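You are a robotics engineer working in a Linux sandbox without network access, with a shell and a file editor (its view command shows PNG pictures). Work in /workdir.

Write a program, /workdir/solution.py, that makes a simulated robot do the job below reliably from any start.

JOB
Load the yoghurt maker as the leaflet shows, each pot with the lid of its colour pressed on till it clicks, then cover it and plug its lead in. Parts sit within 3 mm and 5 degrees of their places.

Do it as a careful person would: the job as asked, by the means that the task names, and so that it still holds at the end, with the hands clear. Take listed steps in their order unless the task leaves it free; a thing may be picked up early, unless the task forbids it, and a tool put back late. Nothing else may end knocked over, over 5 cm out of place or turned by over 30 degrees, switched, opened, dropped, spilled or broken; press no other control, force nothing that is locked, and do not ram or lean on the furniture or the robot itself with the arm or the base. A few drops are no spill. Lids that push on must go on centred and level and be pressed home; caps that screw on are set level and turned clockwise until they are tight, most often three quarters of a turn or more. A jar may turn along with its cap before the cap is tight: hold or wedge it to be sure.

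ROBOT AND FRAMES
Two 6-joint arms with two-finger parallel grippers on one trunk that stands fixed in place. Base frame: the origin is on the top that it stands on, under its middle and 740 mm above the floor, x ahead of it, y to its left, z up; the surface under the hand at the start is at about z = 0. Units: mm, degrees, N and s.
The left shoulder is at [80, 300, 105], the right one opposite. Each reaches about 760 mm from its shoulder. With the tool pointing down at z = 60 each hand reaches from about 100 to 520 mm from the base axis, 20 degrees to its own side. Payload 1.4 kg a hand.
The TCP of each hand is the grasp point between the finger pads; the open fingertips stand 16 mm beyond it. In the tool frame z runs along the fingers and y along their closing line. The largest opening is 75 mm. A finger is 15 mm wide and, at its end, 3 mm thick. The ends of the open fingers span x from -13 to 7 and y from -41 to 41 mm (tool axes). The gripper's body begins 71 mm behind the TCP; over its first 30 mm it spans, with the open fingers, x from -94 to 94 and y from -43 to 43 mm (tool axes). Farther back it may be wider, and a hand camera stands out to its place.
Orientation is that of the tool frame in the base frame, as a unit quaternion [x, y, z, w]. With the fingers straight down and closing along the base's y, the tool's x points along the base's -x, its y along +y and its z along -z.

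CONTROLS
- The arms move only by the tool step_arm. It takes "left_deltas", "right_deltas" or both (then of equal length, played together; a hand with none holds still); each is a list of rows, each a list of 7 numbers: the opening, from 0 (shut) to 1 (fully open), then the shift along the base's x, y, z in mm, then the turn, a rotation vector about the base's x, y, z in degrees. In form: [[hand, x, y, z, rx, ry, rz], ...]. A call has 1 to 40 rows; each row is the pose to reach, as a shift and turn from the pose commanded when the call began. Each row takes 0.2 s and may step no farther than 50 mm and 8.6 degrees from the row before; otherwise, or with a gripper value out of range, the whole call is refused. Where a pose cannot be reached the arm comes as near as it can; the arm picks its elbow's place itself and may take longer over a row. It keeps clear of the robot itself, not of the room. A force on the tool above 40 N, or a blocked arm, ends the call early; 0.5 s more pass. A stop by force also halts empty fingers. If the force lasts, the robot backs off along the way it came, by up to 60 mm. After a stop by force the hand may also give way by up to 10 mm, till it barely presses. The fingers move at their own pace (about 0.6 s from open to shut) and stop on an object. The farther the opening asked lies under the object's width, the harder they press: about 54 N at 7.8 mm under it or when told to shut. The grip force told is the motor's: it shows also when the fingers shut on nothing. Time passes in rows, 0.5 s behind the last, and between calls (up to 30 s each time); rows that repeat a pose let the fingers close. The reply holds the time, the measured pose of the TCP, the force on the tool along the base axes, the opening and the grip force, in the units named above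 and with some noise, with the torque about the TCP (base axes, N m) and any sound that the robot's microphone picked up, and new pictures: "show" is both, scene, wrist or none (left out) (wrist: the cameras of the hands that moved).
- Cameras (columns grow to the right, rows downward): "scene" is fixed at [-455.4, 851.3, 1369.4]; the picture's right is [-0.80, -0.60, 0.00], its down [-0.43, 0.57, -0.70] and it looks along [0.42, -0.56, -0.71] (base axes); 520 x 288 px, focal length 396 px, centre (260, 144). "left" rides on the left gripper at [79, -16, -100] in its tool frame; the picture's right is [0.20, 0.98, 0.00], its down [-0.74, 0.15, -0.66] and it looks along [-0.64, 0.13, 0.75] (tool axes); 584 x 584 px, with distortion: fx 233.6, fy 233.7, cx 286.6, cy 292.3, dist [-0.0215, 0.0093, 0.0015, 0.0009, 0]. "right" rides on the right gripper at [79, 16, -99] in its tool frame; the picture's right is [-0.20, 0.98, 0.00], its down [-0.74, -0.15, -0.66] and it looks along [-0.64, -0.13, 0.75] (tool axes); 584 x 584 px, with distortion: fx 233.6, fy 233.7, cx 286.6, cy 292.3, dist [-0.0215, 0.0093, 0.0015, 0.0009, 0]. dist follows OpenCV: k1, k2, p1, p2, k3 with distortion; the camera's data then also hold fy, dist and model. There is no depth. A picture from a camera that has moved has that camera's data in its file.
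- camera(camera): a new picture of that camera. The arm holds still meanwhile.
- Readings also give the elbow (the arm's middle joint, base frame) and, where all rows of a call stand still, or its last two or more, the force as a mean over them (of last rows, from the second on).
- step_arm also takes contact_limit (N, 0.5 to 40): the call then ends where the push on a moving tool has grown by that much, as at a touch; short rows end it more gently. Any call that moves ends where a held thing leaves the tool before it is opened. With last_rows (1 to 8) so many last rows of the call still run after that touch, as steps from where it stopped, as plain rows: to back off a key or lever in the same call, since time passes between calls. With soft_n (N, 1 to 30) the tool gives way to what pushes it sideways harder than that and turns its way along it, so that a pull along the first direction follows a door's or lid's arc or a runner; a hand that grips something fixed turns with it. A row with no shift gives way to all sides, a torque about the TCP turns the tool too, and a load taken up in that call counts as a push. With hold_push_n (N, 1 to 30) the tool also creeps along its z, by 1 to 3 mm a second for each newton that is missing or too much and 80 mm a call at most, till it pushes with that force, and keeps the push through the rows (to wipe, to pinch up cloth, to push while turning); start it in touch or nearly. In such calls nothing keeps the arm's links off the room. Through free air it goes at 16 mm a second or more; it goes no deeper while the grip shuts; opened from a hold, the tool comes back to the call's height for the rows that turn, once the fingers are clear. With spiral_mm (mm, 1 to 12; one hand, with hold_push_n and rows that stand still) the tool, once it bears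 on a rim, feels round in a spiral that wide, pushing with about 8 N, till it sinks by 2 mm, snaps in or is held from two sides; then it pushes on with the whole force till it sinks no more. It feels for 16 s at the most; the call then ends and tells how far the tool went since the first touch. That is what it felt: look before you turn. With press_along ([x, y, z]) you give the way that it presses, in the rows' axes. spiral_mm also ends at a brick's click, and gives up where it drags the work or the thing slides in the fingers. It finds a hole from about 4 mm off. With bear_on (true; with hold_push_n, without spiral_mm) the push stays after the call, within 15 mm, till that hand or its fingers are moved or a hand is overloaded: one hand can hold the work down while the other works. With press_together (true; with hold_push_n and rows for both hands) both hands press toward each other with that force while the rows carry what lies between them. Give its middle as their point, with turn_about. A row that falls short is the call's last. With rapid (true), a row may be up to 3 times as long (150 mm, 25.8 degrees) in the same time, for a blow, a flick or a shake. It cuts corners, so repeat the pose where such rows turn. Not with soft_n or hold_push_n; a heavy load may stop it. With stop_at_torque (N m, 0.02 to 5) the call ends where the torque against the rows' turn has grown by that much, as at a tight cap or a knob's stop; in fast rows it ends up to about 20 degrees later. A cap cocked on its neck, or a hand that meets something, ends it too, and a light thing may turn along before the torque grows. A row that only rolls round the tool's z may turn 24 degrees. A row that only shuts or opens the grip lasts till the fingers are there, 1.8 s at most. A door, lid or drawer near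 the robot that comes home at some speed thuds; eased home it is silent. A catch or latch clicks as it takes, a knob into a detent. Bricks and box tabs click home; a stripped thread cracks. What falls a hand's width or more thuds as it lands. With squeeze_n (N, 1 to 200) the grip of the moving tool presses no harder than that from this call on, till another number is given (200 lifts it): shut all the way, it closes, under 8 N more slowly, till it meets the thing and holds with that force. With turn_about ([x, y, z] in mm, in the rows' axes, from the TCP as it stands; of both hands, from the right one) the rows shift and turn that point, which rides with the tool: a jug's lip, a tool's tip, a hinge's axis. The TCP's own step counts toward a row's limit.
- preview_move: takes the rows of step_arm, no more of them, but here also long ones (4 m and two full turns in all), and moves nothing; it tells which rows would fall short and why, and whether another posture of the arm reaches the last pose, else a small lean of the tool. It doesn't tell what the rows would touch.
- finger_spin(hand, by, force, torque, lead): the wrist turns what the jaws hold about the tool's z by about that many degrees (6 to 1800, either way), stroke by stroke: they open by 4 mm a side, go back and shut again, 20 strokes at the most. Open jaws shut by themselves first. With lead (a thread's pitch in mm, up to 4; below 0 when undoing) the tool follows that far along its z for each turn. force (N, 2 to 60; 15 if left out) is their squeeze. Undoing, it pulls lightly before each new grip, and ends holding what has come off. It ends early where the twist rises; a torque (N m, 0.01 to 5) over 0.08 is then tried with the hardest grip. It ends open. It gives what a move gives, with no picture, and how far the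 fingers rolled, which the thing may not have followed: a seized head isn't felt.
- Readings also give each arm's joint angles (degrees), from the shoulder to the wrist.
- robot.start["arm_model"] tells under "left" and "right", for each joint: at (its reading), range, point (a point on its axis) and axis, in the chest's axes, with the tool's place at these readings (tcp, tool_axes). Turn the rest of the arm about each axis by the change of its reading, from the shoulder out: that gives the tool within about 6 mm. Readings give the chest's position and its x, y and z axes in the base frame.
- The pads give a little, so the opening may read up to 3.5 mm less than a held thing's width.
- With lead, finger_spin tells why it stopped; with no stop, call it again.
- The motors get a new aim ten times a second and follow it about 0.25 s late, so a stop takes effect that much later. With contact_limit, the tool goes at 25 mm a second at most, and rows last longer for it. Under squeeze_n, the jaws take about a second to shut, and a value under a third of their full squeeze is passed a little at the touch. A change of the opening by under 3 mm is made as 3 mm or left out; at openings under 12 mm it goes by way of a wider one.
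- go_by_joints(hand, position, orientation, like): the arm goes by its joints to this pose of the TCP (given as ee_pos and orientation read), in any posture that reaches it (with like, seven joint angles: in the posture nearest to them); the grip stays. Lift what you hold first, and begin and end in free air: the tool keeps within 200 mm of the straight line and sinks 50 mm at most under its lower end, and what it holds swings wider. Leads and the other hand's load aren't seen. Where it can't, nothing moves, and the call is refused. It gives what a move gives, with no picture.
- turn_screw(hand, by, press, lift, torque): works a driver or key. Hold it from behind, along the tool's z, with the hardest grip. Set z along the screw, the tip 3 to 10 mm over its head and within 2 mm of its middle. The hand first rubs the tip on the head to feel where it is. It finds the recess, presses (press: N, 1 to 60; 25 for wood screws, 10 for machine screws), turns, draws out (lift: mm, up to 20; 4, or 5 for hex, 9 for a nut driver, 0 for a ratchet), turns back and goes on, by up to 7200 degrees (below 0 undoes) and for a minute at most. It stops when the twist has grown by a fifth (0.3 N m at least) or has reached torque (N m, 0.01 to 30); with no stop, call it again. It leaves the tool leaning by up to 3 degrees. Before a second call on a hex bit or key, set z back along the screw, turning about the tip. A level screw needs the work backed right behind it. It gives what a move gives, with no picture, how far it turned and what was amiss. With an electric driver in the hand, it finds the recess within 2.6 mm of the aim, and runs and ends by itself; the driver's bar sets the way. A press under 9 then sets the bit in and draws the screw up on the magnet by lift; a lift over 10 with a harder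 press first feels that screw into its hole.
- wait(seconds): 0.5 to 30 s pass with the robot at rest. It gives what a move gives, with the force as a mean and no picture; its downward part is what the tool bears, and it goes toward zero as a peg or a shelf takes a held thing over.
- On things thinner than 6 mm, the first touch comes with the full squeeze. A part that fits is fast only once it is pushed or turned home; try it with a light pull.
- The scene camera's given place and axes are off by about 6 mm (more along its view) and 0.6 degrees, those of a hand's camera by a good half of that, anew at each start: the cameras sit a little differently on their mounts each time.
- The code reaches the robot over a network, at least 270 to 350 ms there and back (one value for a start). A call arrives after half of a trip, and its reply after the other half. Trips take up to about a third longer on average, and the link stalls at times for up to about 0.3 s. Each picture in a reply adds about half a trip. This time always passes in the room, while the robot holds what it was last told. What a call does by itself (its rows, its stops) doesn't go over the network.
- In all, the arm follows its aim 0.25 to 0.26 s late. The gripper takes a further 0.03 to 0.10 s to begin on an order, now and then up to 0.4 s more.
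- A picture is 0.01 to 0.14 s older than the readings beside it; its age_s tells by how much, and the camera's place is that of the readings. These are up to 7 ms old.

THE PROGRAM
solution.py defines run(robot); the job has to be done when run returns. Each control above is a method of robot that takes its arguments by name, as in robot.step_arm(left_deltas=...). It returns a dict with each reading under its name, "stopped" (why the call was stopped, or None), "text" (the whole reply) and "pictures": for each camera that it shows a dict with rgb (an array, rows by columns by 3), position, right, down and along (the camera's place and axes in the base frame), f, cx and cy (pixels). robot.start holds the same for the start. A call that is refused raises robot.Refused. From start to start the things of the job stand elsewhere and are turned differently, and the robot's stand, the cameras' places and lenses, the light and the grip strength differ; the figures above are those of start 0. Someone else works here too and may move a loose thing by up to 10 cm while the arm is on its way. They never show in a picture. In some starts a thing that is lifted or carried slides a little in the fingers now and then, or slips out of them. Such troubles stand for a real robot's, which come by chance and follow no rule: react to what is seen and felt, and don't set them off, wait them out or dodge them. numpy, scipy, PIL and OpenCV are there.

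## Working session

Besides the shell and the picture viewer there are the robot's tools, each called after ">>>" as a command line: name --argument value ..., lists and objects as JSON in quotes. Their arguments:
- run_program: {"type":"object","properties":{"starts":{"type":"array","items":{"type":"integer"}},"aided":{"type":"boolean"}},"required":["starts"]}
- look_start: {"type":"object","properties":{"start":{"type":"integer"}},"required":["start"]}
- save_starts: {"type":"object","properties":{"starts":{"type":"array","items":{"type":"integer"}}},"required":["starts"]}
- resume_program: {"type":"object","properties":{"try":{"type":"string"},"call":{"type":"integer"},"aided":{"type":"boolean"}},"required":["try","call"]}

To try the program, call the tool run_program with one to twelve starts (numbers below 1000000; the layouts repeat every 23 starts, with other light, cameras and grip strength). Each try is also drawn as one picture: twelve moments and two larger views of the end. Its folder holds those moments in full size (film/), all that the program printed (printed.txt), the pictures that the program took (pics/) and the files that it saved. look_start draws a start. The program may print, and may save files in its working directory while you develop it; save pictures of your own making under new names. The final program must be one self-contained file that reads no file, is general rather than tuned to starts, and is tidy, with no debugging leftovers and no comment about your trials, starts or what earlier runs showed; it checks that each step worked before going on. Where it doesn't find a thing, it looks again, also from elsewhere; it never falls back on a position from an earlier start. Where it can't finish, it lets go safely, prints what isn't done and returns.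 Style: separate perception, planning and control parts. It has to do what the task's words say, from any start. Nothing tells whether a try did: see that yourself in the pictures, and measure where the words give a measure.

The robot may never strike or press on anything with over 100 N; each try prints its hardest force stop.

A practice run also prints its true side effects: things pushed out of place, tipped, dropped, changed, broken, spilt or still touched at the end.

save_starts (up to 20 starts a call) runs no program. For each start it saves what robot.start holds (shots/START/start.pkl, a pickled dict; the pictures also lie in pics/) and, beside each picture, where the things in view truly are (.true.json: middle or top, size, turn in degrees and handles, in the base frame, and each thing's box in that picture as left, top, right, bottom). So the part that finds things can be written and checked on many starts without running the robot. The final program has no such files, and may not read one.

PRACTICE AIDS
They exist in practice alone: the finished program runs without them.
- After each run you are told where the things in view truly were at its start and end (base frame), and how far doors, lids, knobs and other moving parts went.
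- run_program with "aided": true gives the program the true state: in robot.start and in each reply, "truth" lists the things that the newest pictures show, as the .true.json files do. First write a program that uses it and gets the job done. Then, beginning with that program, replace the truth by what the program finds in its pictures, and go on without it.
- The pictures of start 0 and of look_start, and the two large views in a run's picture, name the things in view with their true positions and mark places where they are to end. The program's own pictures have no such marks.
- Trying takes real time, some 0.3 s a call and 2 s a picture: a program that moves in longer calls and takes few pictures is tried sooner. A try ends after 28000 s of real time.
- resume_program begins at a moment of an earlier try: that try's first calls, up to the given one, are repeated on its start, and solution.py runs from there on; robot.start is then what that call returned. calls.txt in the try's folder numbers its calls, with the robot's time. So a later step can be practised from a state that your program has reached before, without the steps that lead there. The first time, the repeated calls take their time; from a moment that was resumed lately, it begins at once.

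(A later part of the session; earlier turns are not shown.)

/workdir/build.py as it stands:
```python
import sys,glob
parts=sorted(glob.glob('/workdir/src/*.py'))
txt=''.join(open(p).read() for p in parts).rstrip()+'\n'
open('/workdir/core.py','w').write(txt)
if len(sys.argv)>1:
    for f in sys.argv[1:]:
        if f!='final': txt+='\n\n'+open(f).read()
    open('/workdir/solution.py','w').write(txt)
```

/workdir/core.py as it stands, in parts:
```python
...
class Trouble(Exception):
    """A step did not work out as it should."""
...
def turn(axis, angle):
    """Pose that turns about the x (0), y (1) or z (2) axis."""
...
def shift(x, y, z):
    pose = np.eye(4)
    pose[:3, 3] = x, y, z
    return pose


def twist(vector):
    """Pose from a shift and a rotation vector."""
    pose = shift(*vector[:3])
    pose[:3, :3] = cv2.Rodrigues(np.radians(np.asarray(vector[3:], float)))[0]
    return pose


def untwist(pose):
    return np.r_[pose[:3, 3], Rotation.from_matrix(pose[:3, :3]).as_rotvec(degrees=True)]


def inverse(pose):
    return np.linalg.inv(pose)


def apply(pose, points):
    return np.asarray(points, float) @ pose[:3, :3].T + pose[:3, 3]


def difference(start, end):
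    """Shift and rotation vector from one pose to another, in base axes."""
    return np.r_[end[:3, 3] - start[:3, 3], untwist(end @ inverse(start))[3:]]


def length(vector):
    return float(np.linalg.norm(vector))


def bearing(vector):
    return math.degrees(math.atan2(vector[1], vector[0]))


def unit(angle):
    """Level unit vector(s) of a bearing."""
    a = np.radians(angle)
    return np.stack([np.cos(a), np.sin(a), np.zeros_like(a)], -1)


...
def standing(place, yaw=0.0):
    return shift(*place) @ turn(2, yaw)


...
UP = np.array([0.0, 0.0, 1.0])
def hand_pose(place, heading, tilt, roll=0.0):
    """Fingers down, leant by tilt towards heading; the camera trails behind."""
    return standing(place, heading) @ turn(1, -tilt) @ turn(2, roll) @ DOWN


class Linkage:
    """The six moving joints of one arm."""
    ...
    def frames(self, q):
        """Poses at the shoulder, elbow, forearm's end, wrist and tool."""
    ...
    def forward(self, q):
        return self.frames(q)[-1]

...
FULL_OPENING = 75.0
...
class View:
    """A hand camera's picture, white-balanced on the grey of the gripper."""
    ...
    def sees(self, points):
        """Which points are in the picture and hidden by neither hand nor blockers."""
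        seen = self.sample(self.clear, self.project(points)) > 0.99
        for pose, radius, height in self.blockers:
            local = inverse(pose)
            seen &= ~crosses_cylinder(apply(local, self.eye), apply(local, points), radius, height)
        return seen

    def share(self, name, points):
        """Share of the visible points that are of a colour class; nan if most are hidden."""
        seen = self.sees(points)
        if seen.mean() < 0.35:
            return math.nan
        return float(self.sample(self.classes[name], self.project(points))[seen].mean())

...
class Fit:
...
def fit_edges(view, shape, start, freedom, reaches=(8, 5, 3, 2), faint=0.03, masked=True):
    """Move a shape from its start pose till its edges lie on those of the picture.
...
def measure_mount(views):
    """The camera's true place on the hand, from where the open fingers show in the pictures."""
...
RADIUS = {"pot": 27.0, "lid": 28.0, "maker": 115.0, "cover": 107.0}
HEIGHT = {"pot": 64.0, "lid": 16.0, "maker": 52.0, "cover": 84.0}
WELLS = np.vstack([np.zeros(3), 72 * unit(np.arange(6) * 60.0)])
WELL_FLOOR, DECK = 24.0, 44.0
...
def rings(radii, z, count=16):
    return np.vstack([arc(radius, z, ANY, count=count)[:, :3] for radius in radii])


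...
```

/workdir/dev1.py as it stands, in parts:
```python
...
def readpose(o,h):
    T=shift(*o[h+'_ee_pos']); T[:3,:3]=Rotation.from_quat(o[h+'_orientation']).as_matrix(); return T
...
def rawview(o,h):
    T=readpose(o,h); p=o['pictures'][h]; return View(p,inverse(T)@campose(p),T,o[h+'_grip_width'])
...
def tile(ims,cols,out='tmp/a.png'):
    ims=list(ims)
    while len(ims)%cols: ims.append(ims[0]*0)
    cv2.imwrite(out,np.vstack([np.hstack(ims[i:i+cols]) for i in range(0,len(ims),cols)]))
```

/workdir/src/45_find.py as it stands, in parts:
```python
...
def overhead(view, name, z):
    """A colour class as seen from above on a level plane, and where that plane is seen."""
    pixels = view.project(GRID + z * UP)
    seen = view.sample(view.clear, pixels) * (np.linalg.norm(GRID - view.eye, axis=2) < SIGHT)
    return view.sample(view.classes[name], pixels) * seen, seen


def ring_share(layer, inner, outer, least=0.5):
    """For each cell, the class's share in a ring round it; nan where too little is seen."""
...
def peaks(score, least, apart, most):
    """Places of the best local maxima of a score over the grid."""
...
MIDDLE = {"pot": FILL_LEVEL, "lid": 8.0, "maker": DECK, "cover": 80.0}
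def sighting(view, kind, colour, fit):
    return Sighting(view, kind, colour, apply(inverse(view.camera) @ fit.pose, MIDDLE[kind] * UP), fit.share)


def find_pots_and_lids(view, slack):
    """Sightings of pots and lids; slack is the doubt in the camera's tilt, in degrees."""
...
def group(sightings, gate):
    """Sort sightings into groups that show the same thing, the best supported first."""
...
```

View /workdir/tmp/a.png

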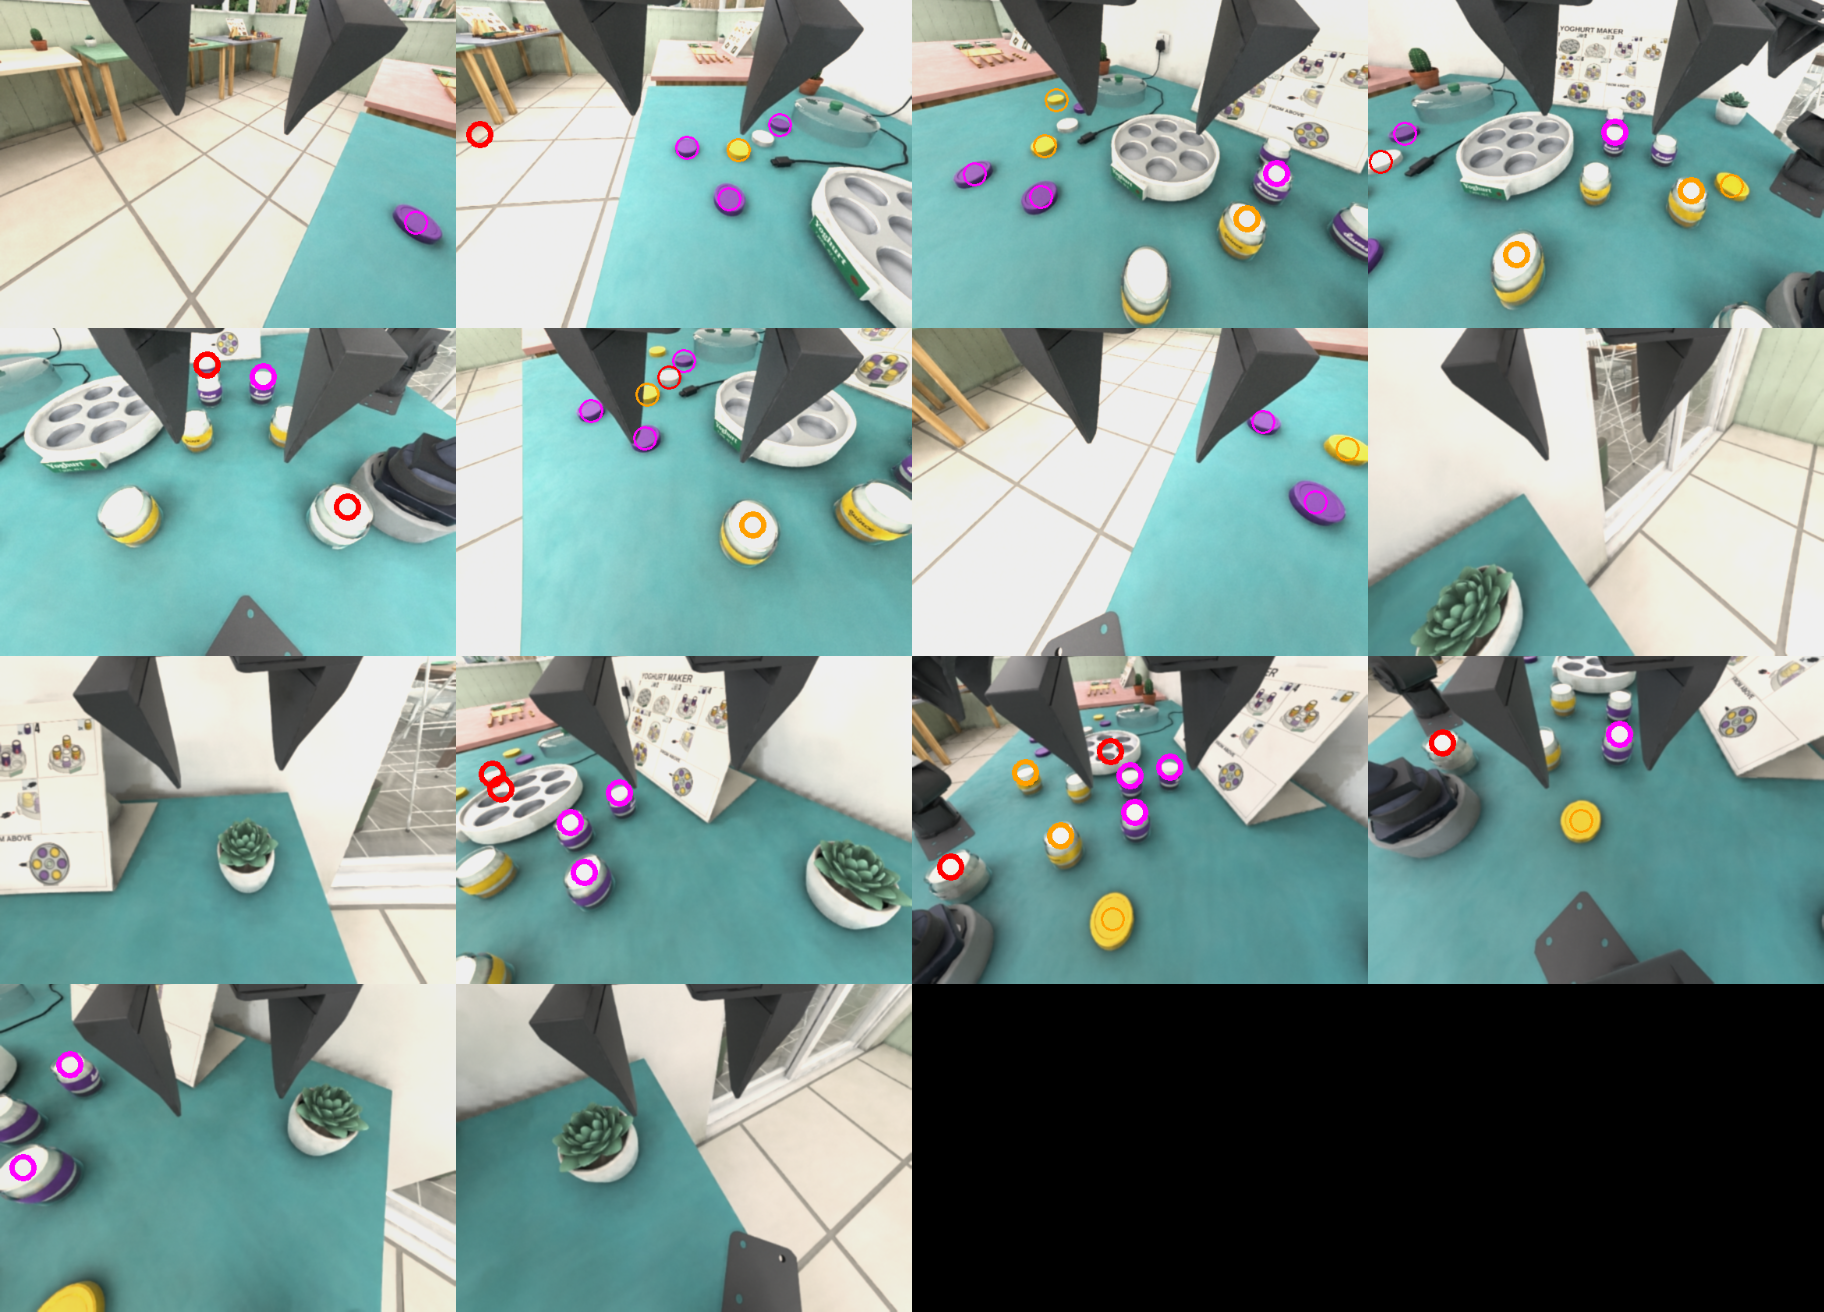

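```bash
cd /workdir && cat > src/50_calibrate.py <<'E'

# =============================================================================
# Perception: where the arms truly are
# =============================================================================

class Calibration:
    """An arm's camera mount, and the offsets of its joints from their readings."""
    EXPECTED = np.array([1.0, 1.5, 1.5, 3.0, 3.0, 3.0])

    def __init__(self, linkage):
        self.linkage, self.offsets, self.mount = linkage, np.zeros(6), None

    def tool(self, joints):
        return self.linkage.forward(joints + self.offsets)


def calibrate(shots, groups):
    """Set the joint offsets so that all sightings of each thing agree.

    shots maps each view to its arm's calibration and the joints as they were read.
    """
    arms = list(dict.fromkeys(arm for arm, _ in shots.values()))
    views = list(shots)
    every = [(index, one) for index, members in enumerate(groups) for one in members]
    if not every:
        return
    thing = np.array([index for index, _ in every])
    shot = np.array([views.index(one.view) for _, one in every])
    local = np.array([one.local for _, one in every])
    height = np.array([MIDDLE[one.kind] for _, one in every])
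    distance = np.linalg.norm(local, axis=1)[:, None]
    doubt = np.array([[{"maker": 0.01, "lid": 0.02}.get(one.kind, 0.05)] for _, one in every])
    across, along = 1 + 0.006 * distance, 1 + doubt * distance * (1 + distance / 400)
    split = 6 * len(arms)

    def set_offsets(x):
        for arm, offsets in zip(arms, x[:split].reshape(-1, 6)):
            arm.offsets = offsets.copy()
        for view, (arm, joints) in shots.items():
            view.tool = arm.tool(joints)

    def misses(x):
        set_offsets(x)
        cameras = np.array([view.camera for view in views])[shot]
        ray = np.einsum("nij,nj->ni", cameras[:, :3, :3], local / distance)
        miss = cameras[:, :3, 3] + ray * distance - np.c_[x[split:].reshape(-1, 2)[thing], height]
        deep = ray * (miss * ray).sum(1)[:, None]
        scaled = (miss - deep) / across + deep / along
        softened = scaled / (1 + (scaled ** 2).sum(1)[:, None] / 9) ** 0.35
        return np.r_[softened.ravel(), x[:split] / np.tile(Calibration.EXPECTED, len(arms))]

    start = np.concatenate([arm.offsets for arm in arms] + [members[0].place[:2] for members in groups])
    set_offsets(least_squares(misses, start, max_nfev=25, x_scale="jac").x)

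E
cat >> src/45_find.py <<'E'

def overhead_of_all(views, name, z):
    parts = [overhead(view, name, z) for view in views]
    seen = sum(part[1] for part in parts)
    return sum(part[0] for part in parts) / np.maximum(seen, 1), np.minimum(seen, 1)


def fit_maker(view, pose, doubt):
    """The maker's pose in this view, starting from one that may be off by doubt."""
    reach = min(24.0, 2 + 1.2 * doubt * view.focal[0] / length(view.eye - pose[:3, 3]))
    reaches = [r for r in (24, 16, 10, 6, 4) if r < reach + 2] + [3, 2, 2]
    return fit_edges(view, maker_edges, pose, [doubt, doubt, 2.5, 0.6, 0.6, doubt * 0.7], reaches)


def socket_evidence(views, pose):
    """How well a boss and, a quarter turn on, a panel stand out from the maker in this pose."""
    boss = [[x, y, 28.0] for x in (120, 124, 128) for y in (-9, 0, 9)]
    panel = [[x, 119.0, z] for x in (-30, -20, -10, 0, 10, 20, 30) for z in (14, 22, 30)]
    beside = [[x, y, 28.0] for x in (124, 128) for y in (-32, -28, 28, 32)]
    score = 0.0
    for view in views:
        kept, view.blockers = view.blockers, [(pose, RADIUS["maker"], HEIGHT["maker"])]
        score += np.nan_to_num(view.share("table", apply(pose, beside)) - 2 * view.share("table", apply(pose, boss)))
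        score += np.nan_to_num(2 * view.share("green", apply(pose, panel)))
        view.blockers = kept
    return score


def find_maker(views):
    """The maker's pose, or None."""
    inside = ring_share(overhead_of_all(views, "pale", DECK), 0, 100)
    around = ring_share(overhead_of_all(views, "table", DECK), 125, 150, 0.3)
    for place in peaks(np.where(inside > 0.6, inside + around, 0), 0.9, 150, 3):
        whole = apply(standing(place), rings((50, 100), DECK))
        best = max(views, key=lambda view: view.sees(whole).mean() / length(view.eye - place))
        fit = max((fit_maker(best, standing(place, yaw), 12) for yaw in range(0, 60, 10)), key=lambda fit: fit.count)
        if fit.share > 0.55 and fit.count > 60:
            pose = standing(fit.pose[:3, 3] * [1, 1, 0], bearing(fit.pose[:, 0]))
            return max((pose @ turn(2, 60 * k) for k in range(6)), key=lambda pose: socket_evidence(views, pose))
    return None


def maker_sightings(views, pose):
    """For every other outer well, its sightings in the views that show the maker well."""
    fits = [(view, fit_maker(view, pose, 6)) for view in views]
    return [[sighting(view, "maker", "", Fit(fit.pose @ shift(*well), fit.share, fit.count, fit.spread))
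             for view, fit in fits if fit.share > 0.55 and fit.count > 70] for well in WELLS[1::2]]

E
cat > tmp/v4.py <<'E'
from dev1 import *
ims=[]
def survey(L,first=1):
    shots={}; cals={}
    for h in ('left','right'):
        O=[o for o in L if h in o['pictures']]; c=cals[h]=Calibration(Linkage(h)); c.mount=measure_mount([rawview(o,h) for o in O])
        for o in O[first:]:
            q=c.linkage.joints(readpose(o,h)); shots[View(o['pictures'][h],c.mount,c.tool(q),o[h+'_grip_width'])]=(c,q)
    V=list(shots)
    S=[s for v in V for s in find_pots_and_lids(v,3) if s.colour!='white']
    for g in (6,3): calibrate(shots,[m for m in group(S,lambda s:15+g*s.error) if len(m)>1])
    print([c.offsets for c in cals.values()])
    M=find_maker(V); W=[w for w in maker_sightings(V,M) if w]
    for v in V: v.blockers=[(M,115,52)]
    S=[s for v in V for s in find_pots_and_lids(v,1)]
    calibrate(shots,W+[m for m in group(S,lambda s:10+2*s.error) if len(m)>1])
    for v in V: v.blockers=[]
    M=find_maker(V)
    return V,cals,M,group(S,lambda s:10+2*s.error),len(W[0])
if __name__=='__main__':
  for f in sorted(glob.glob('runs/007*'))[:4]+['runs/005_start1']:
    L=pickle.load(open(f+'/log.pkl','rb')); t0=time.time(); n=0
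    T={(t['name'],tuple(t['centre']),t['yaw']) for o in L for t in o.get('truth',[])}
    V,cals,M,G,n=survey(L)
    print(f,[c.offsets for c in cals.values()],M[:3,3],bearing(M[:,0]),n,[t for t in T if 'maker' in t[0]],time.time()-t0)
    nm=dict(yellow='quince',purple='damson',white='plain')
    out=[]
    for g in G:
        s=g[0]; name=f'{nm[s.colour]} yoghurt pot' if s.kind=='pot' else f'{s.colour} pot lid'
        e=min([s.place[:2]-t[1][:2] for t in T if t[0]==name],key=length); out.append(f'{s.colour[0]}{s.kind[0]}{len(g)}:{e[0]:.0f},{e[1]:.0f}')
    print(' '.join(out))
E
./py tmp/v4.py
```

```text
[array([ 0.28,  0.28, -0.82,  0.73, -0.1 , -1.74]), array([ 0.42,  0.  , -0.57,  0.36,  0.43, -3.04])]
runs/007_start0 [array([ 0.35,  0.43, -0.78,  0.7 , -0.03, -1.72]), array([ 0.52, -0.01, -0.45,  0.28,  0.4 , -2.99])] [ 271.29 -302.89    0.  ] 171.64914676845453 7 [('yoghurt maker', (265.0, -302.0, 26.0), -8.0)] 10.019896984100342
pl7:-2,1 yl7:-2,-1 yl6:-3,-0 pl6:-3,-2 yp4:0,-1 wl3:-2,-1 yl3:-1,-6 pp4:2,-2 yp3:1,-2 pl2:-0,1 pp2:3,-3 yp2:-3,-2 pp1:-2,-0
[array([-0.38, -0.01,  0.5 ,  3.14, -0.55,  3.5 ]), array([-0.09,  0.12,  0.65,  2.93, -0.56, -0.16])]
runs/007_start12 [array([-0.24,  0.03,  0.25,  3.3 , -0.48,  3.69]), array([-0.28, -0.06,  0.68,  2.95, -0.66, -0.21])] [357.83 255.43   0.  ] -91.24045737281445 6 [('yoghurt maker', (375.0, 252.0, 26.0), 89.0)] 9.569898128509521
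pl6:-16,-5 yp6:-12,-4 pp6:-18,-2 yl4:-16,-4 pp5:-16,-4 yl3:-12,-1 yp4:-20,-5 wl3:-15,-5 pl3:-14,-1 pp3:-11,-3 pl2:-17,-1 yp2:-14,-4 yl2:-15,-6 wl1:-75,-385
[array([ 1.45, -0.34, -0.55, -0.76,  2.02, -1.85]), array([-0.69,  0.51, -0.  ,  2.88,  1.01,  2.56])]
runs/007_start21 [array([ 2.19, -0.33, -0.32, -0.83,  2.41, -1.12]), array([-0.55,  0.27,  0.12,  2.83,  0.99,  2.48])] [462.56 165.98   0.  ] 43.22317384986227 7 [('yoghurt maker', (467.0, 180.0, 26.0), -135.0)] 12.188348770141602
yp6:-1,-2 pp6:-6,-4 pp6:-5,-6 pl5:13,-7 pl4:7,-7 yl4:10,-10 yl3:-7,-0 pp4:-8,-9 yp4:3,0 wp3:-2,4 pl3:7,-18 yp2:-3,3 wl3:9,-13 yl1:10,-18
[array([-0.22, -0.11, -0.08,  2.27,  0.22, -0.59]), array([ 1.56, -0.52, -0.27, -1.33,  1.62, -0.13])]
runs/007_start6 [array([-0.37,  0.44, -0.49,  2.43,  0.24, -0.61]), array([ 2.11, -0.17, -0.27, -1.55,  1.98,  0.57])] [ 264.84 -341.18    0.  ] -174.35091251980032 7 [('yoghurt maker', (251.0, -349.0, 26.0), 4.0)] 15.111003875732422
pl7:-2,5 wl6:-7,7 yl6:-5,9 pp4:5,9 yl3:2,-1 pl3:-4,0 yp3:12,5 yl3:18,4 pp3:12,9 yp2:13,-4 yp2:16,-6 pp3:10,13 pl2:3,1 wl1:336,-1073
[array([-0.11,  0.77, -0.67, -0.24,  0.56,  3.15]), array([ 1.2 ,  0.15, -0.45, -0.54,  3.35,  2.25])]
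runs/005_start1 [array([ 0.23,  0.96, -0.96,  0.29,  0.82,  3.47]), array([ 1.59, -0.19, -0.02, -0.78,  3.57,  2.83])] [ 357.24 -299.83    0.  ] 89.91465893731618 13 [('yoghurt maker', (352.0, -292.0, 26.0), -90.0)] 21.04869508743286
pl8:1,-0 yp7:3,1 yl5:1,-2 wl5:-2,0 yp6:5,-3 pp5:5,-1 yl4:5,-3 yl4:1,-3 wp6:2,2 pp5:5,-3 pp4:-4,2 yp2:-1,2 pl1:-1,-3 wp1:189,612 wp1:330,64
```

```bash
cd /workdir && cat > tmp/v5.py <<'E'
from dev1 import *
sys.path.insert(0,'tmp'); from v4 import survey
nm=dict(yellow='quince',purple='damson',white='plain')
D={}
for f in sorted(glob.glob('runs/007*'))[:4]+['runs/005_start1']:
    L=pickle.load(open(f+'/log.pkl','rb'))
    T={(t['name'],tuple(t['centre']),t['yaw']) for o in L for t in o.get('truth',[])}
    V,cals,M,G,n=survey(L)
    mk=[t for t in T if 'maker' in t[0]][0]; Mt=standing((mk[1][0],mk[1][1],0),mk[2]+180)@shift(-9.5,-4.2,0)
    obs=[]
    def add(s,P):
        h='left' if s.view.mount is cals['left'].mount else 'right'; c=cals[h]
        obs.append((h,c.linkage.joints(s.view.tool)-c.offsets,c.mount,s.local,np.r_[P[:2],MIDDLE[s.kind]],s.kind))
    for g in G:
        s=g[0]; name=f'{nm[s.colour]} yoghurt pot' if s.kind=='pot' else f'{s.colour} pot lid'
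        P=min([np.array(t[1]) for t in T if t[0]==name],key=lambda P:length(P[:2]-s.place[:2]))
        if length(P[:2]-s.place[:2])<35:
            for s in g: add(s,P)
    for w,S in zip(WELLS[1::2],maker_sightings(V,M)):
        for s in S: add(s,apply(Mt,w))
    D[f]=obs
pickle.dump(D,open('tmp/obs.pkl','wb'))
E
cat > tmp/v6.py <<'E'
from dev1 import *
D=pickle.load(open('tmp/obs.pkl','rb'))
for f,obs in D.items():
  for h in ('left','right'):
    O=[o for o in obs if o[0]==h]; k=Linkage(h)
    def res(x,pri):
        r=[];C={}
        for _,q,m,l,P,kind in O:
            key=q.tobytes()
            if key not in C: C[key]=shift(*k.base)@twist(x[6:12])@shift(*-k.base)@k.forward(q+x[:6])@twist(x[12:18])@m
            e=apply(inverse(C[key]),P); d=length(l); u=l/d; e=e-l; dp=u*(e@u)
            r.append((e-dp)/(0.3+.003*d)+dp/(1+{'maker':.01,'lid':.02}.get(kind,.05)*d*(1+d/400)))
        return np.r_[np.ravel(r),x/pri]
    for name,pri in (('j',[3]*6+[.001]*12),('j+base',[3]*6+[10]*3+[1,1,.001]+[.001]*6),('j+tool',[3]*6+[.001]*6+[10]*3+[3]*3)):
        r=least_squares(res,np.zeros(18),args=(np.array(pri),),loss='soft_l1',x_scale=pri); x=r.x
        print(f[9:],h,len(O),name,'%.0f'%r.cost,x[:6].round(1),x[6:11].round(1) if 'base' in name else x[12:].round(1) if 'tool' in name else '')
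E
./py tmp/v5.py >/dev/null; ./py tmp/v6.py
```

```text
start0 left 19 j 9 [ 0.5  1.2 -1.5  0.9  0.2 -1.4] 
start0 left 19 j+base 4 [-0.   1.1 -0.6  0.3 -0.1 -1.8] [ 0.  -0.5 -0.   0.3 -1.2]
start0 left 19 j+tool 9 [ 0.3  0.5 -0.2  0.   0.  -0.8] [-1.5 -0.4 -3.7 -0.2  0.4  0.8]
start0 right 52 j 70 [ 1.3  0.7 -1.   0.4  0.8 -2.2] 
start0 right 52 j+base 18 [ 0.2  1.  -0.4 -0.   0.4 -3. ] [ 1.7  4.1  0.3 -0.1 -0.9]
start0 right 52 j+tool 66 [ 0.7  2.   1.4 -2.4 -0.5 -1.5] [  4.2  -1.  -15.7   1.2  -0.8  -1.4]
start12 left 48 j 340 [-1.4  2.3 -1.8  3.3 -0.8  3.1] 
start12 left 48 j+base 25 [ 0.2 -0.1 -0.4  3.8 -0.3  4.2] [14.3  4.9 -6.8 -0.1 -0.5]
start12 left 48 j+tool 335 [-0.9  3.6 -3.8  5.9 13.8  2.6] [ -0.9 -41.   -0.8  14.6  -1.1  -1.2]
start12 right 19 j 45 [-1.5  1.2 -1.3  3.4 -0.6 -1.1] 
start12 right 19 j+base 6 [-1.   1.  -0.5  3.4 -1.2 -0.9] [12.  -1.1 -3.6 -0.1 -1.3]
start12 right 19 j+tool 28 [ 1.5 -3.5  1.2 -1.4  2.8  0.6] [ 4.2 -3.   4.4 -2.6  7.2  0.8]
start21 left 51 j 80 [ 2.8 -0.1 -0.4 -0.6  3.4  0.9] 
start21 left 51 j+base 19 [ 0.9  0.5 -0.8 -0.7  2.7 -0.6] [-5.6 -4.2 -0.7 -0.  -0.5]
start21 left 51 j+tool 72 [ 1.7  0.2  0.5 -1.   2.1  0.1] [-1.9 -2.3 -5.  -1.2 -0.8  0. ]
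start21 right 24 j 47 [-2.2  1.5 -1.3  3.2  0.1  0.1] 
start21 right 24 j+base 6 [ 0.1  1.4 -0.7  3.3  0.8  2. ] [10.8 -0.9 -2.6 -0.3 -1.4]
start21 right 24 j+tool 40 [-0.2 -1.3  0.6  1.9  1.   0.7] [-5.8 -4.9  0.5 -0.4  2.4  1.1]
start6 left 19 j 33 [ 1.1  2.7 -2.7  3.1  0.8  0. ] 
start6 left 19 j+base 4 [ 0.1  0.3 -0.2  2.3 -0.3 -1.3] [ 8.  -1.4 -0.7  0.5 -0.7]
start6 left 19 j+tool 30 [ 0.7 -0.8  0.4  1.1  0.6 -0.1] [-6.9 -2.5 -3.3 -0.4  2.5  0.2]
start6 right 49 j 119 [ 0.9 -1.8  1.4 -2.1  1.9  0.6] 
start6 right 49 j+base 27 [ 0.9  0.8  0.  -2.1  2.2  1. ] [-6.1  3.3  1.4 -0.  -1. ]
start6 right 49 j+tool 115 [ 0.4  0.4  2.2 -1.2  1.6  0.2] [-4.6  1.6 -9.3  0.2 -3.9  0.1]
start1 left 16 j 22 [ 0.7  1.3 -1.5  0.4  1.4  3.6] 
start1 left 16 j+base 8 [ 0.3  1.2  0.3 -1.8  0.3  3.5] [-1.6  5.2  3.7  0.5 -1.3]
start1 left 16 j+tool 14 [ 0.8  0.9  0.3 -1.7  1.1  1.8] [ 2.7  1.8 -5.7  0.2  0.  -2. ]
start1 right 85 j 82 [ 1.2 -0.5  0.3 -0.8  3.5  2.9] 
start1 right 85 j+base 54 [ 1.1  0.6  1.1 -2.1  3.5  2.7] [-1.2  1.4  5.3  0.2 -0.9]
start1 right 85 j+tool 66 [ 1.  -0.1  0.8 -1.3  3.3  1.4] [ 0.7  1.4 -3.2  0.2 -0.8  1.3]
```

```bash
cd /workdir && cat > tmp/v6.py <<'E'
from dev1 import *
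D=pickle.load(open('tmp/obs.pkl','rb'))
SETS=[(f,h,[o for o in obs if o[0]==h]) for f,obs in D.items() for h in ('left','right')]
def res(x,pri,h,O):
    k=Linkage(h); r=[];C={}
    for _,q,m,l,P,kind in O:
        key=q.tobytes()
        if key not in C:
            F=k.frames(q); rr=lambda a,b: length((a-b)[:2,3])
            t2=(rr(F[1],F[0])*np.sign(q[1])+rr(F[3],F[0])*1.5)/600; t3=rr(F[3],F[1])/250
            qq=q+x[:6]+np.r_[0,x[19]*t2,x[20]*t3,0,0,0]
            C[key]=shift(*k.base)@twist(x[6:12])@shift(*-k.base)@k.forward(qq)@twist(x[12:18])@m
        e=apply(inverse(C[key]),P)*[1+x[18]/100,1+x[18]/100,1]; d=length(l); u=l/d; e=e-l; dp=u*(e@u)
        r.append((e-dp)/(0.3+.003*d)+dp/(1+{'maker':.01,'lid':.02}.get(kind,.05)*d*(1+d/400)))
    return np.r_[np.ravel(r),x/pri]
def run(name,**k):
    pri=np.r_[[3]*6,[.001]*15]
    for key,val in k.items(): pri[dict(bs=slice(6,9),bt=slice(9,11),ts=slice(12,15),tr=slice(15,18),f=slice(18,19),sag=slice(19,21))[key]]=val
    R=[least_squares(res,np.zeros(21),args=(pri,h,O),loss='soft_l1',x_scale=pri,max_nfev=8) for f,h,O in SETS]
    X=np.array([r.x for r in R]); m=pri>.01
    print(name,[int(r.cost) for r in R],'\n  mean',X.mean(0)[m].round(1),'\n  sd  ',X.std(0)[m].round(1))
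run('bs',bs=10); run('bt',bt=1); run('bs+bt',bs=10,bt=1); run('bs+f',bs=10,f=2); run('bs+sag',bs=10,sag=2); run('bs+tool',bs=10,ts=5,tr=2); run('all',bs=10,bt=1,f=2,sag=2,ts=3,tr=1)
E
./py tmp/v6.py
```

```text
bs [7, 28, 30, 22, 21, 16, 6, 43, 12, 70] 
  mean [ 0.6  0.4 -0.   0.6  1.   0.8  3.3  1.1  2.1] 
  sd   [0.4 0.7 0.6 2.  1.2 2.3 7.  2.9 4.3]
bt [4, 59, 332, 44, 77, 28, 16, 115, 17, 65] 
  mean [ 0.3  1.2 -0.4  0.6  1.1  0.7  0.1 -1.1] 
  sd   [1.4 1.5 1.  1.8 1.4 2.  0.5 0.7]
bs+bt [4, 18, 28, 20, 19, 5, 6, 39, 8, 55] 
  mean [ 0.4  0.6 -0.1  0.6  0.9  0.7  2.8  1.1  0.1  0.1 -0.7] 
  sd   [0.4 0.5 0.6 2.  1.3 2.3 6.7 3.1 2.9 0.3 0.4]
bs+f [7, 27, 37, 22, 21, 15, 4, 43, 12, 68] 
  mean [ 0.5  0.3 -0.1  0.8  0.9  0.7  3.3  1.1  1.7  0.3] 
  sd   [0.5 0.7 0.7 2.3 1.3 2.2 6.9 2.8 4.8 0.6]
bs+sag [7, 27, 41, 12, 21, 17, 5, 43, 12, 96] 
  mean [ 0.4  0.4  0.1  0.4  0.8  0.5  3.7  1.1  2.9 -0.5  0.1] 
  sd   [0.6 0.5 0.4 1.9 1.3 2.  7.4 2.7 2.4 0.5 0.3]
bs+tool [6, 27, 33, 20, 21, 13, 4, 37, 11, 64] 
  mean [ 0.4  0.1  0.2  0.3  0.7  0.4  3.1  1.   2.  -0.2 -0.4 -0.4  0.1  0.3  0. ] 
  sd   [0.5 0.7 0.5 1.7 1.2 1.5 7.4 2.8 3.2 0.7 1.5 1.7 0.5 0.5 0.7]
all [5, 17, 34, 9, 18, 10, 2, 35, 7, 51] 
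  mean [ 0.3  0.4  0.2  0.4  0.8  0.5  3.3  1.1  1.   0.  -0.6 -0.1  0.1 -0.3  0.1  0.1 -0.   0.  -0.3  0. ] 
  sd   [0.6 0.5 0.4 1.8 1.4 1.9 7.4 2.9 1.1 0.3 0.3 0.2 0.6 0.7 0.2 0.2 0.2 0.5 0.4 0.2]
```

```bash
cd /workdir && python3 - <<'E'
p='src/50_calibrate.py'; s=open(p).read()
a=s.index('class Calibration:'); b=s.index('def calibrate(')
s=s[:a]+'''class Calibration:
    """An arm's camera mount, the offsets of its six joints and the shift and tilt of its foot."""
    EXPECTED = np.array([0.7, 0.8, 0.8, 2.5, 2.0, 2.5, 7.0, 4.0, 3.0, 0.4, 0.8])

    def __init__(self, linkage):
        self.linkage, self.mount = linkage, None
        self.adopt(np.zeros(len(self.EXPECTED)))

    def adopt(self, offsets):
        self.offsets = offsets.copy()
        base = shift(*self.linkage.base)
        self.foot = base @ twist(np.r_[offsets[6:], 0]) @ inverse(base)
        self.unfoot = inverse(self.foot)

    def tool(self, joints):
        """The true tool pose at these joint readings."""
        return self.foot @ self.linkage.forward(joints + self.offsets[:6])

    def joints(self, tool):
        """The joint readings at which the tool truly has this pose; None if too far."""
        joints = self.linkage.joints(self.unfoot @ tool)
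        return None if joints is None else joints - self.offsets[:6]


'''+s[b:]
s=s.replace("split = 6 * len(arms)","split = len(Calibration.EXPECTED) * len(arms)").replace("""x[:split].reshape(-1, 6)):
            arm.offsets = offsets.copy()""","""x[:split].reshape(len(arms), -1)):
            arm.adopt(offsets)""")
open(p,'w').write(s)
E
cat > src/70_control.py <<'E'

# =============================================================================
# Control: moving soft arms precisely
# =============================================================================

def read_pose(reply, name):
    pose = shift(*reply[name + "_ee_pos"])
    pose[:3, :3] = Rotation.from_quat(reply[name + "_orientation"]).as_matrix()
    return pose


def stated_mount(reply, name):
    picture = reply["pictures"][name]
    camera = shift(*picture["position"])
    camera[:3, :3] = Rotation.from_matrix(np.transpose([picture[axis] for axis in ("right", "down", "along")])).as_matrix()
    return inverse(read_pose(reply, name)) @ camera


def line(start, end, step=25.0, swing=4.5):
    """Poses along a straight move, without its start."""
    change = difference(start, end)
    count = max(1, math.ceil(length(change[:3]) / step), math.ceil(length(change[3:]) / swing))
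    poses = []
    for part in np.arange(1, count + 1) / count:
        pose = twist(np.r_[0, 0, 0, change[3:] * part]) @ start
        pose[:3, 3] = start[:3, 3] + change[:3] * part
        poses.append(pose)
    return poses


class Arm:
    """One arm. A joint stops short of its aim by its friction, so the aim is led by that much."""
    FRICTION = np.array([0.2, 0.4, 0.45, 0.7, 0.55, 0.8])
    ROW_SHIFT, ROW_TURN, CALL_ROWS = 46.0, 8.0, 40

    def __init__(self, robot, name):
        self.robot, self.name = robot, name
        self.linkage = Linkage(name)
        self.calibration = Calibration(self.linkage)
        self.calibration.mount = stated_mount(robot.start, name)
        self.grip = 1.0
        self.note(robot.start)
        self.aim = self.joints.copy()

    def note(self, reply):
        self.reply = reply
        self.joints = self.linkage.joints(read_pose(reply, self.name))
        if self.joints is None:
            self.joints = np.delete(reply[self.name + "_joint angles"], 2)
        self.opening = reply[self.name + "_grip_width"]
        self.force = np.array(reply[self.name + "_ft_force"])

    @property
    def tool(self):
        return self.calibration.tool(self.joints)

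    def view(self):
        """What the hand camera shows; the last call's picture if it has one."""
        if self.name not in self.reply.get("pictures", {}):
            self.note(self.robot.camera(camera=self.name))
        return View(self.reply["pictures"][self.name], self.calibration.mount, self.tool, self.opening)

    def send(self, aims, **options):
        """Play joint aims as rows. Returns why the robot stopped early, or None."""
        poses = [self.linkage.forward(self.aim)]
        for aim in aims:
            poses += line(poses[-1], self.linkage.forward(aim), self.ROW_SHIFT, self.ROW_TURN)
        for first in range(0, len(poses) - 1, self.CALL_ROWS):
            part = poses[first + 1:first + 1 + self.CALL_ROWS]
            rows = [[self.grip, *map(float, difference(poses[first], pose))] for pose in part]
            wanted = {key: value for key, value in options.items() if key != "show" or part[-1] is poses[-1]}
            self.note(self.robot.step_arm(**{self.name + "_deltas": rows}, **wanted))
            if self.reply["stopped"]:
                self.aim = self.joints.copy()
                return self.reply["stopped"]
        self.aim = np.array(aims[-1])
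        return None

    def follow(self, path, look=False, touching=False, **options):
        """Move through true tool poses. Returns why the robot stopped early, or None."""
        before = at = self.joints
        aims, aim = [], self.aim
        for pose in path:
            goal = self.calibration.joints(pose)
            if goal is None:
                raise Trouble(f"the {self.name} arm cannot reach that far")
            moves = np.abs(goal - at) > 0.04
            aim = np.where(moves, goal + self.FRICTION * np.sign(goal - at), aim)
            at = np.where(moves, goal, at)
            aims.append(np.clip(aim, Linkage.LOW + 0.2, Linkage.HIGH - 0.2))
        lead = np.sign(aim - at) * self.FRICTION
        stopped = self.send(aims + aims[-1:], **options, **({"show": "wrist"} if look else {}))
        if not stopped and not touching:
            self.aim = np.where(np.abs(self.joints - before) > 0.15, self.joints + lead, self.aim)
        return stopped

    def settle(self, pose, within=0.6, tries=5):
        """Nudge the tool until the readings put it on the pose."""
        for _ in range(tries):
            miss = difference(self.tool, pose)
            if length(miss[:3]) < within and length(miss[3:]) < within:
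                break
            if self.follow(line(self.tool, pose)):
                raise Trouble(f"the {self.name} hand met something")

    def set_opening(self, opening, **options):
        self.grip = float(np.clip(opening / FULL_OPENING, 0, 1))
        self.send([self.aim] * 3, **options)

E
mkdir -p exp && cat > exp/common.py <<'E'
import pickle
np.set_printoptions(precision=1,suppress=True,linewidth=200)
class Rec:
    """wraps the robot, logs replies"""
    def __init__(s,r): s.r=r; s.start=r.start; s.Refused=r.Refused; s.log=[r.start]; s.truth={}; s.see(r.start)
    def see(s,o):
        s.now=o.get('truth') or getattr(s,'now',[])
    def __getattr__(s,n):
        def f(**k):
            o=getattr(s.r,n)(**k); o['call']=(n,k); s.log.append(o); s.see(o); return o
        return f
    def save(s,extra=None): pickle.dump((s.log,extra),open('log.pkl','wb'))
def jmove(a,pose,look=False):
    q0=a.joints+0; q1=a.calibration.joints(pose); n=int(abs(q1-q0).max()/5)+1
    return a.follow([a.calibration.tool(q0+(q1-q0)*i/n) for i in range(1,n+1)],look=look)
def cyl(a,az,r,z,t):
    az=-az*a.linkage.side; return hand_pose(a.linkage.base+r*unit(az)+z*UP,az,t)
def polar(a):
    d=a.tool[:3,3]-a.linkage.base; return -a.linkage.side*bearing(d),length(d[:2])
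def notes(a): return [l for l in a.reply['text'].split('\n') if not l.startswith(('left','right','time_s','chest'))]
def survey(arms):
    shots={}
    for a in arms:
        jmove(a,cyl(a,*polar(a),200,18)); S=[]
        for p in ((40,200,250,20),(-5,200,250,20),(-50,200,250,20),(-60,170,170,3),(0,190,170,3),(60,190,170,3)):
            jmove(a,cyl(a,*p),True); S.append((a.view(),a.joints))
        a.calibration.mount=measure_mount([v for v,q in S])
        for v,q in S: shots[View(v.picture,a.calibration.mount,v.tool,v.opening)]=(a.calibration,q)
    V=list(shots)
    S=[s for v in V for s in find_pots_and_lids(v,3) if s.colour!='white']
    for g in (6,3): calibrate(shots,[m for m in group(S,lambda s:20+g*s.error) if len(m)>1])
    M=find_maker(V); W=[w for w in maker_sightings(V,M) if w]
    for v in V: v.blockers=[(M,115,52)]
    S=[s for v in V for s in find_pots_and_lids(v,1)]
    calibrate(shots,W+[m for m in group(S,lambda s:15+2*s.error) if len(m)>1])
    for v in V: v.blockers=[]
    return V,find_maker(V),group(S,lambda s:10+2*s.error)
E
cat > exp/e1.py <<'E'
def run(robot):
    r=Rec(robot); L,R=Arm(r,'left'),Arm(r,'right')
    V,M,G=survey([L,R]); print(L.calibration.offsets,R.calibration.offsets,M[:3,3])
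    rng=np.random.default_rng(0); a=R; out=[]; rec=[]
    base=hand_pose(M[:3,3]+[0,0,125],0,15)
    jmove(a,cyl(a,0,220,170,15)); a.follow(line(a.tool,base))
    for i in range(16):
        goal=shift(*rng.normal(0,[2,6,15][i%3],3)*[1,1,.5])@base; e=[]
        for k in range(4):
            q0=a.joints; a.follow(line(a.tool,goal),look=k==3); e.append(length(difference(a.tool,goal)[:3])); rec.append((q0,a.calibration.joints(goal),a.joints))
        v=a.view(); f=fit_maker(v,M,4); out.append(untwist(inverse(M)@f.pose))
        print(np.array(e),difference(a.tool,goal)[3:],out[-1],round(f.share,2))
    print(np.std(out,0).round(2).tolist())
    r.save((rec,[x.calibration.offsets for x in (L,R)],[x.calibration.mount for x in (L,R)],M))
E
python3 build.py exp/common.py exp/e1.py
```

```text
(no output)
```

>>> run_program --starts '[1]' --aided true

```text
start 1: the program ran to its end; ended at 141 s after 80 calls; force stops 0; side effects: none; picture: runs/008_start1/film.png
truly, at the start (base frame, mm): yoghurt maker middle [352.0, -292.0, 26.0], turned -90.0 degrees; plain yoghurt pot middle [429.0, -564.0, 32.0], turned 51.0 degrees; damson yoghurt pot middle [263.0, -489.0, 32.0], turned 25.0 degrees; quince yoghurt pot middle [430.0, -472.0, 32.0], turned -16.0 degrees; damson yoghurt pot middle [538.0, -400.0, 32.0], turned -42.0 degrees; quince yoghurt pot middle [140.0, -585.0, 32.0], turned 128.0 degrees; damson yoghurt pot middle [405.0, -678.0, 32.0], turned -62.0 degrees; quince yoghurt pot middle [534.0, -484.0, 32.0], turned 98.0 degrees; clear cover middle [544.0, 38.0, 42.0], turned -92.0 degrees; white pot lid middle [363.0, 59.0, 8.0], turned -93.0 degrees; purple pot lid middle [136.0, 169.0, 8.0], turned -114.0 degrees; yellow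 pot lid middle [143.0, -206.0, 8.0], turned 25.0 degrees; purple pot lid middle [150.0, -69.0, 8.0], turned -96.0 degrees; yellow pot lid middle [234.0, -595.0, 8.0], turned 26.0 degrees; purple pot lid middle [293.0, -50.0, 8.0], turned -109.0 degrees; yellow pot lid middle [314.0, 162.0, 8.0], turned 149.0 degrees
truly, at the end (base frame, mm): yoghurt maker middle [352.0, -292.0, 26.0], turned -90.0 degrees; plain yoghurt pot middle [429.0, -564.0, 32.0], turned 51.0 degrees; damson yoghurt pot middle [263.0, -489.0, 32.0], turned 25.0 degrees; quince yoghurt pot middle [430.0, -472.0, 32.0], turned -16.0 degrees; damson yoghurt pot middle [538.0, -400.0, 32.0], turned -42.0 degrees; damson yoghurt pot middle [405.0, -678.0, 32.0], turned -62.0 degrees; quince yoghurt pot middle [534.0, -484.0, 32.0], turned 98.0 degrees; clear cover middle [544.0, 38.0, 42.0], turned -92.0 degrees; white pot lid middle [363.0, 59.0, 8.0], turned -93.0 degrees; yellow pot lid middle [143.0, -206.0, 8.0], turned 25.0 degrees; purple pot lid middle [150.0, -69.0, 8.0], turned -96.0 degrees; yellow pot lid middle [234.0, -595.0, 8.0], turned 26.0 degrees; purple pot lid middle [293.0, -50.0, 8.0], turned -109.0 degrees; yellow pot lid middle [314.0, 162.0, 8.0], turned 149.0 degrees; lead plug middle [277.0, -120.0, 8.0], turned 90.0 degrees; leaflet middle [706.0, -372.0, 133.0], turned -91.0 degrees
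[ 0.   0.1 -0.2 -0.5  0.6  3.1  3.3  0.1  1.2  0.2 -0.5] [ 0.4  0.  -0.3 -0.7  3.4  2.4 -3.3 -0.1  0.8 -0.  -0.3] [ 354.3 -303.8    0. ]
[4.8 4.5 4.4 3.7] [0.1 0.3 0.9] [-2.5 -1.2  2.8  0.2 -0.1 -0.7] 0.78
[3.9 4.3 4.5 4.5] [0.2 0.5 0.2] [-2.7 -1.   2.6  0.2  0.  -0.5] 0.78
[1.3 1.8 4.  3.7] [-0.  -0.3  0.6] [-2.4 -1.5  2.3 -0.   0.  -0.6] 0.8
[2.9 3.3 4.7 5.6] [ 0.1 -1.   0.6] [-2.3 -0.6  2.6  0.4  0.  -0.6] 0.74
[2.2 1.6 1.4 4.3] [-0.5  0.4  0.6] [-0.3  0.1  2.8  0.4 -0.2 -0.5] 0.77
[3.6 4.2 4.7 4.4] [ 0.3 -0.   0.3] [-1.2 -0.1  3.1  0.3  0.1 -0.3] 0.75
[2.  0.7 1.2 0.7] [ 0.2  0.2 -0.8] [-1.1 -0.9  3.   0.2 -0.1  0.1] 0.79
[0.5 1.7 1.7 2.6] [-0.   0.2 -0.2] [-1.5 -0.9  2.7  0.2  0.1 -0.2] 0.78
[3.3 5.8 7.1 7.4] [-0.1  1.5 -0.6] [-1.9 -1.5  3.3  0.1 -0.1 -0.3] 0.81
[6.3 5.9 5.4 5. ] [-0.4  1.  -0.7] [-1.8 -1.4  2.9  0.2 -0.1 -0.5] 0.73
[5.3 5.9 5.9 5.8] [0.5 1.1 0.1] [-3.6 -1.3  2.8  0.2  0.1 -0.5] 0.72
[4.6 4.1 4.3 3.3] [0.2 0.8 0.2] [-2.7 -2.   3.3  0.1 -0.  -0.6] 0.76
[6.6 4.6 5.4 4.7] [ 0.4  0.1 -0.5] [-2.9 -0.8  2.6  0.3  0.  -0.5] 0.76
[1.6 1.  7.6 6.5] [0.5 1.  0.7] [-2.7 -1.   2.8  0.3  0.1 -0.7] 0.78
[1.2 1.8 5.2 4.7] [-0.5  0.5 -0.4] [-2.  -1.6  2.5  0.1 -0.  -0.4] 0.81
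[5.6 4.8 4.2 5.1] [0.  0.6 0.2] [-2.3 -1.9  2.8  0.1 -0.1 -0.5] 0.76
[0.79, 0.57, 0.25, 0.12, 0.08, 0.19]
```

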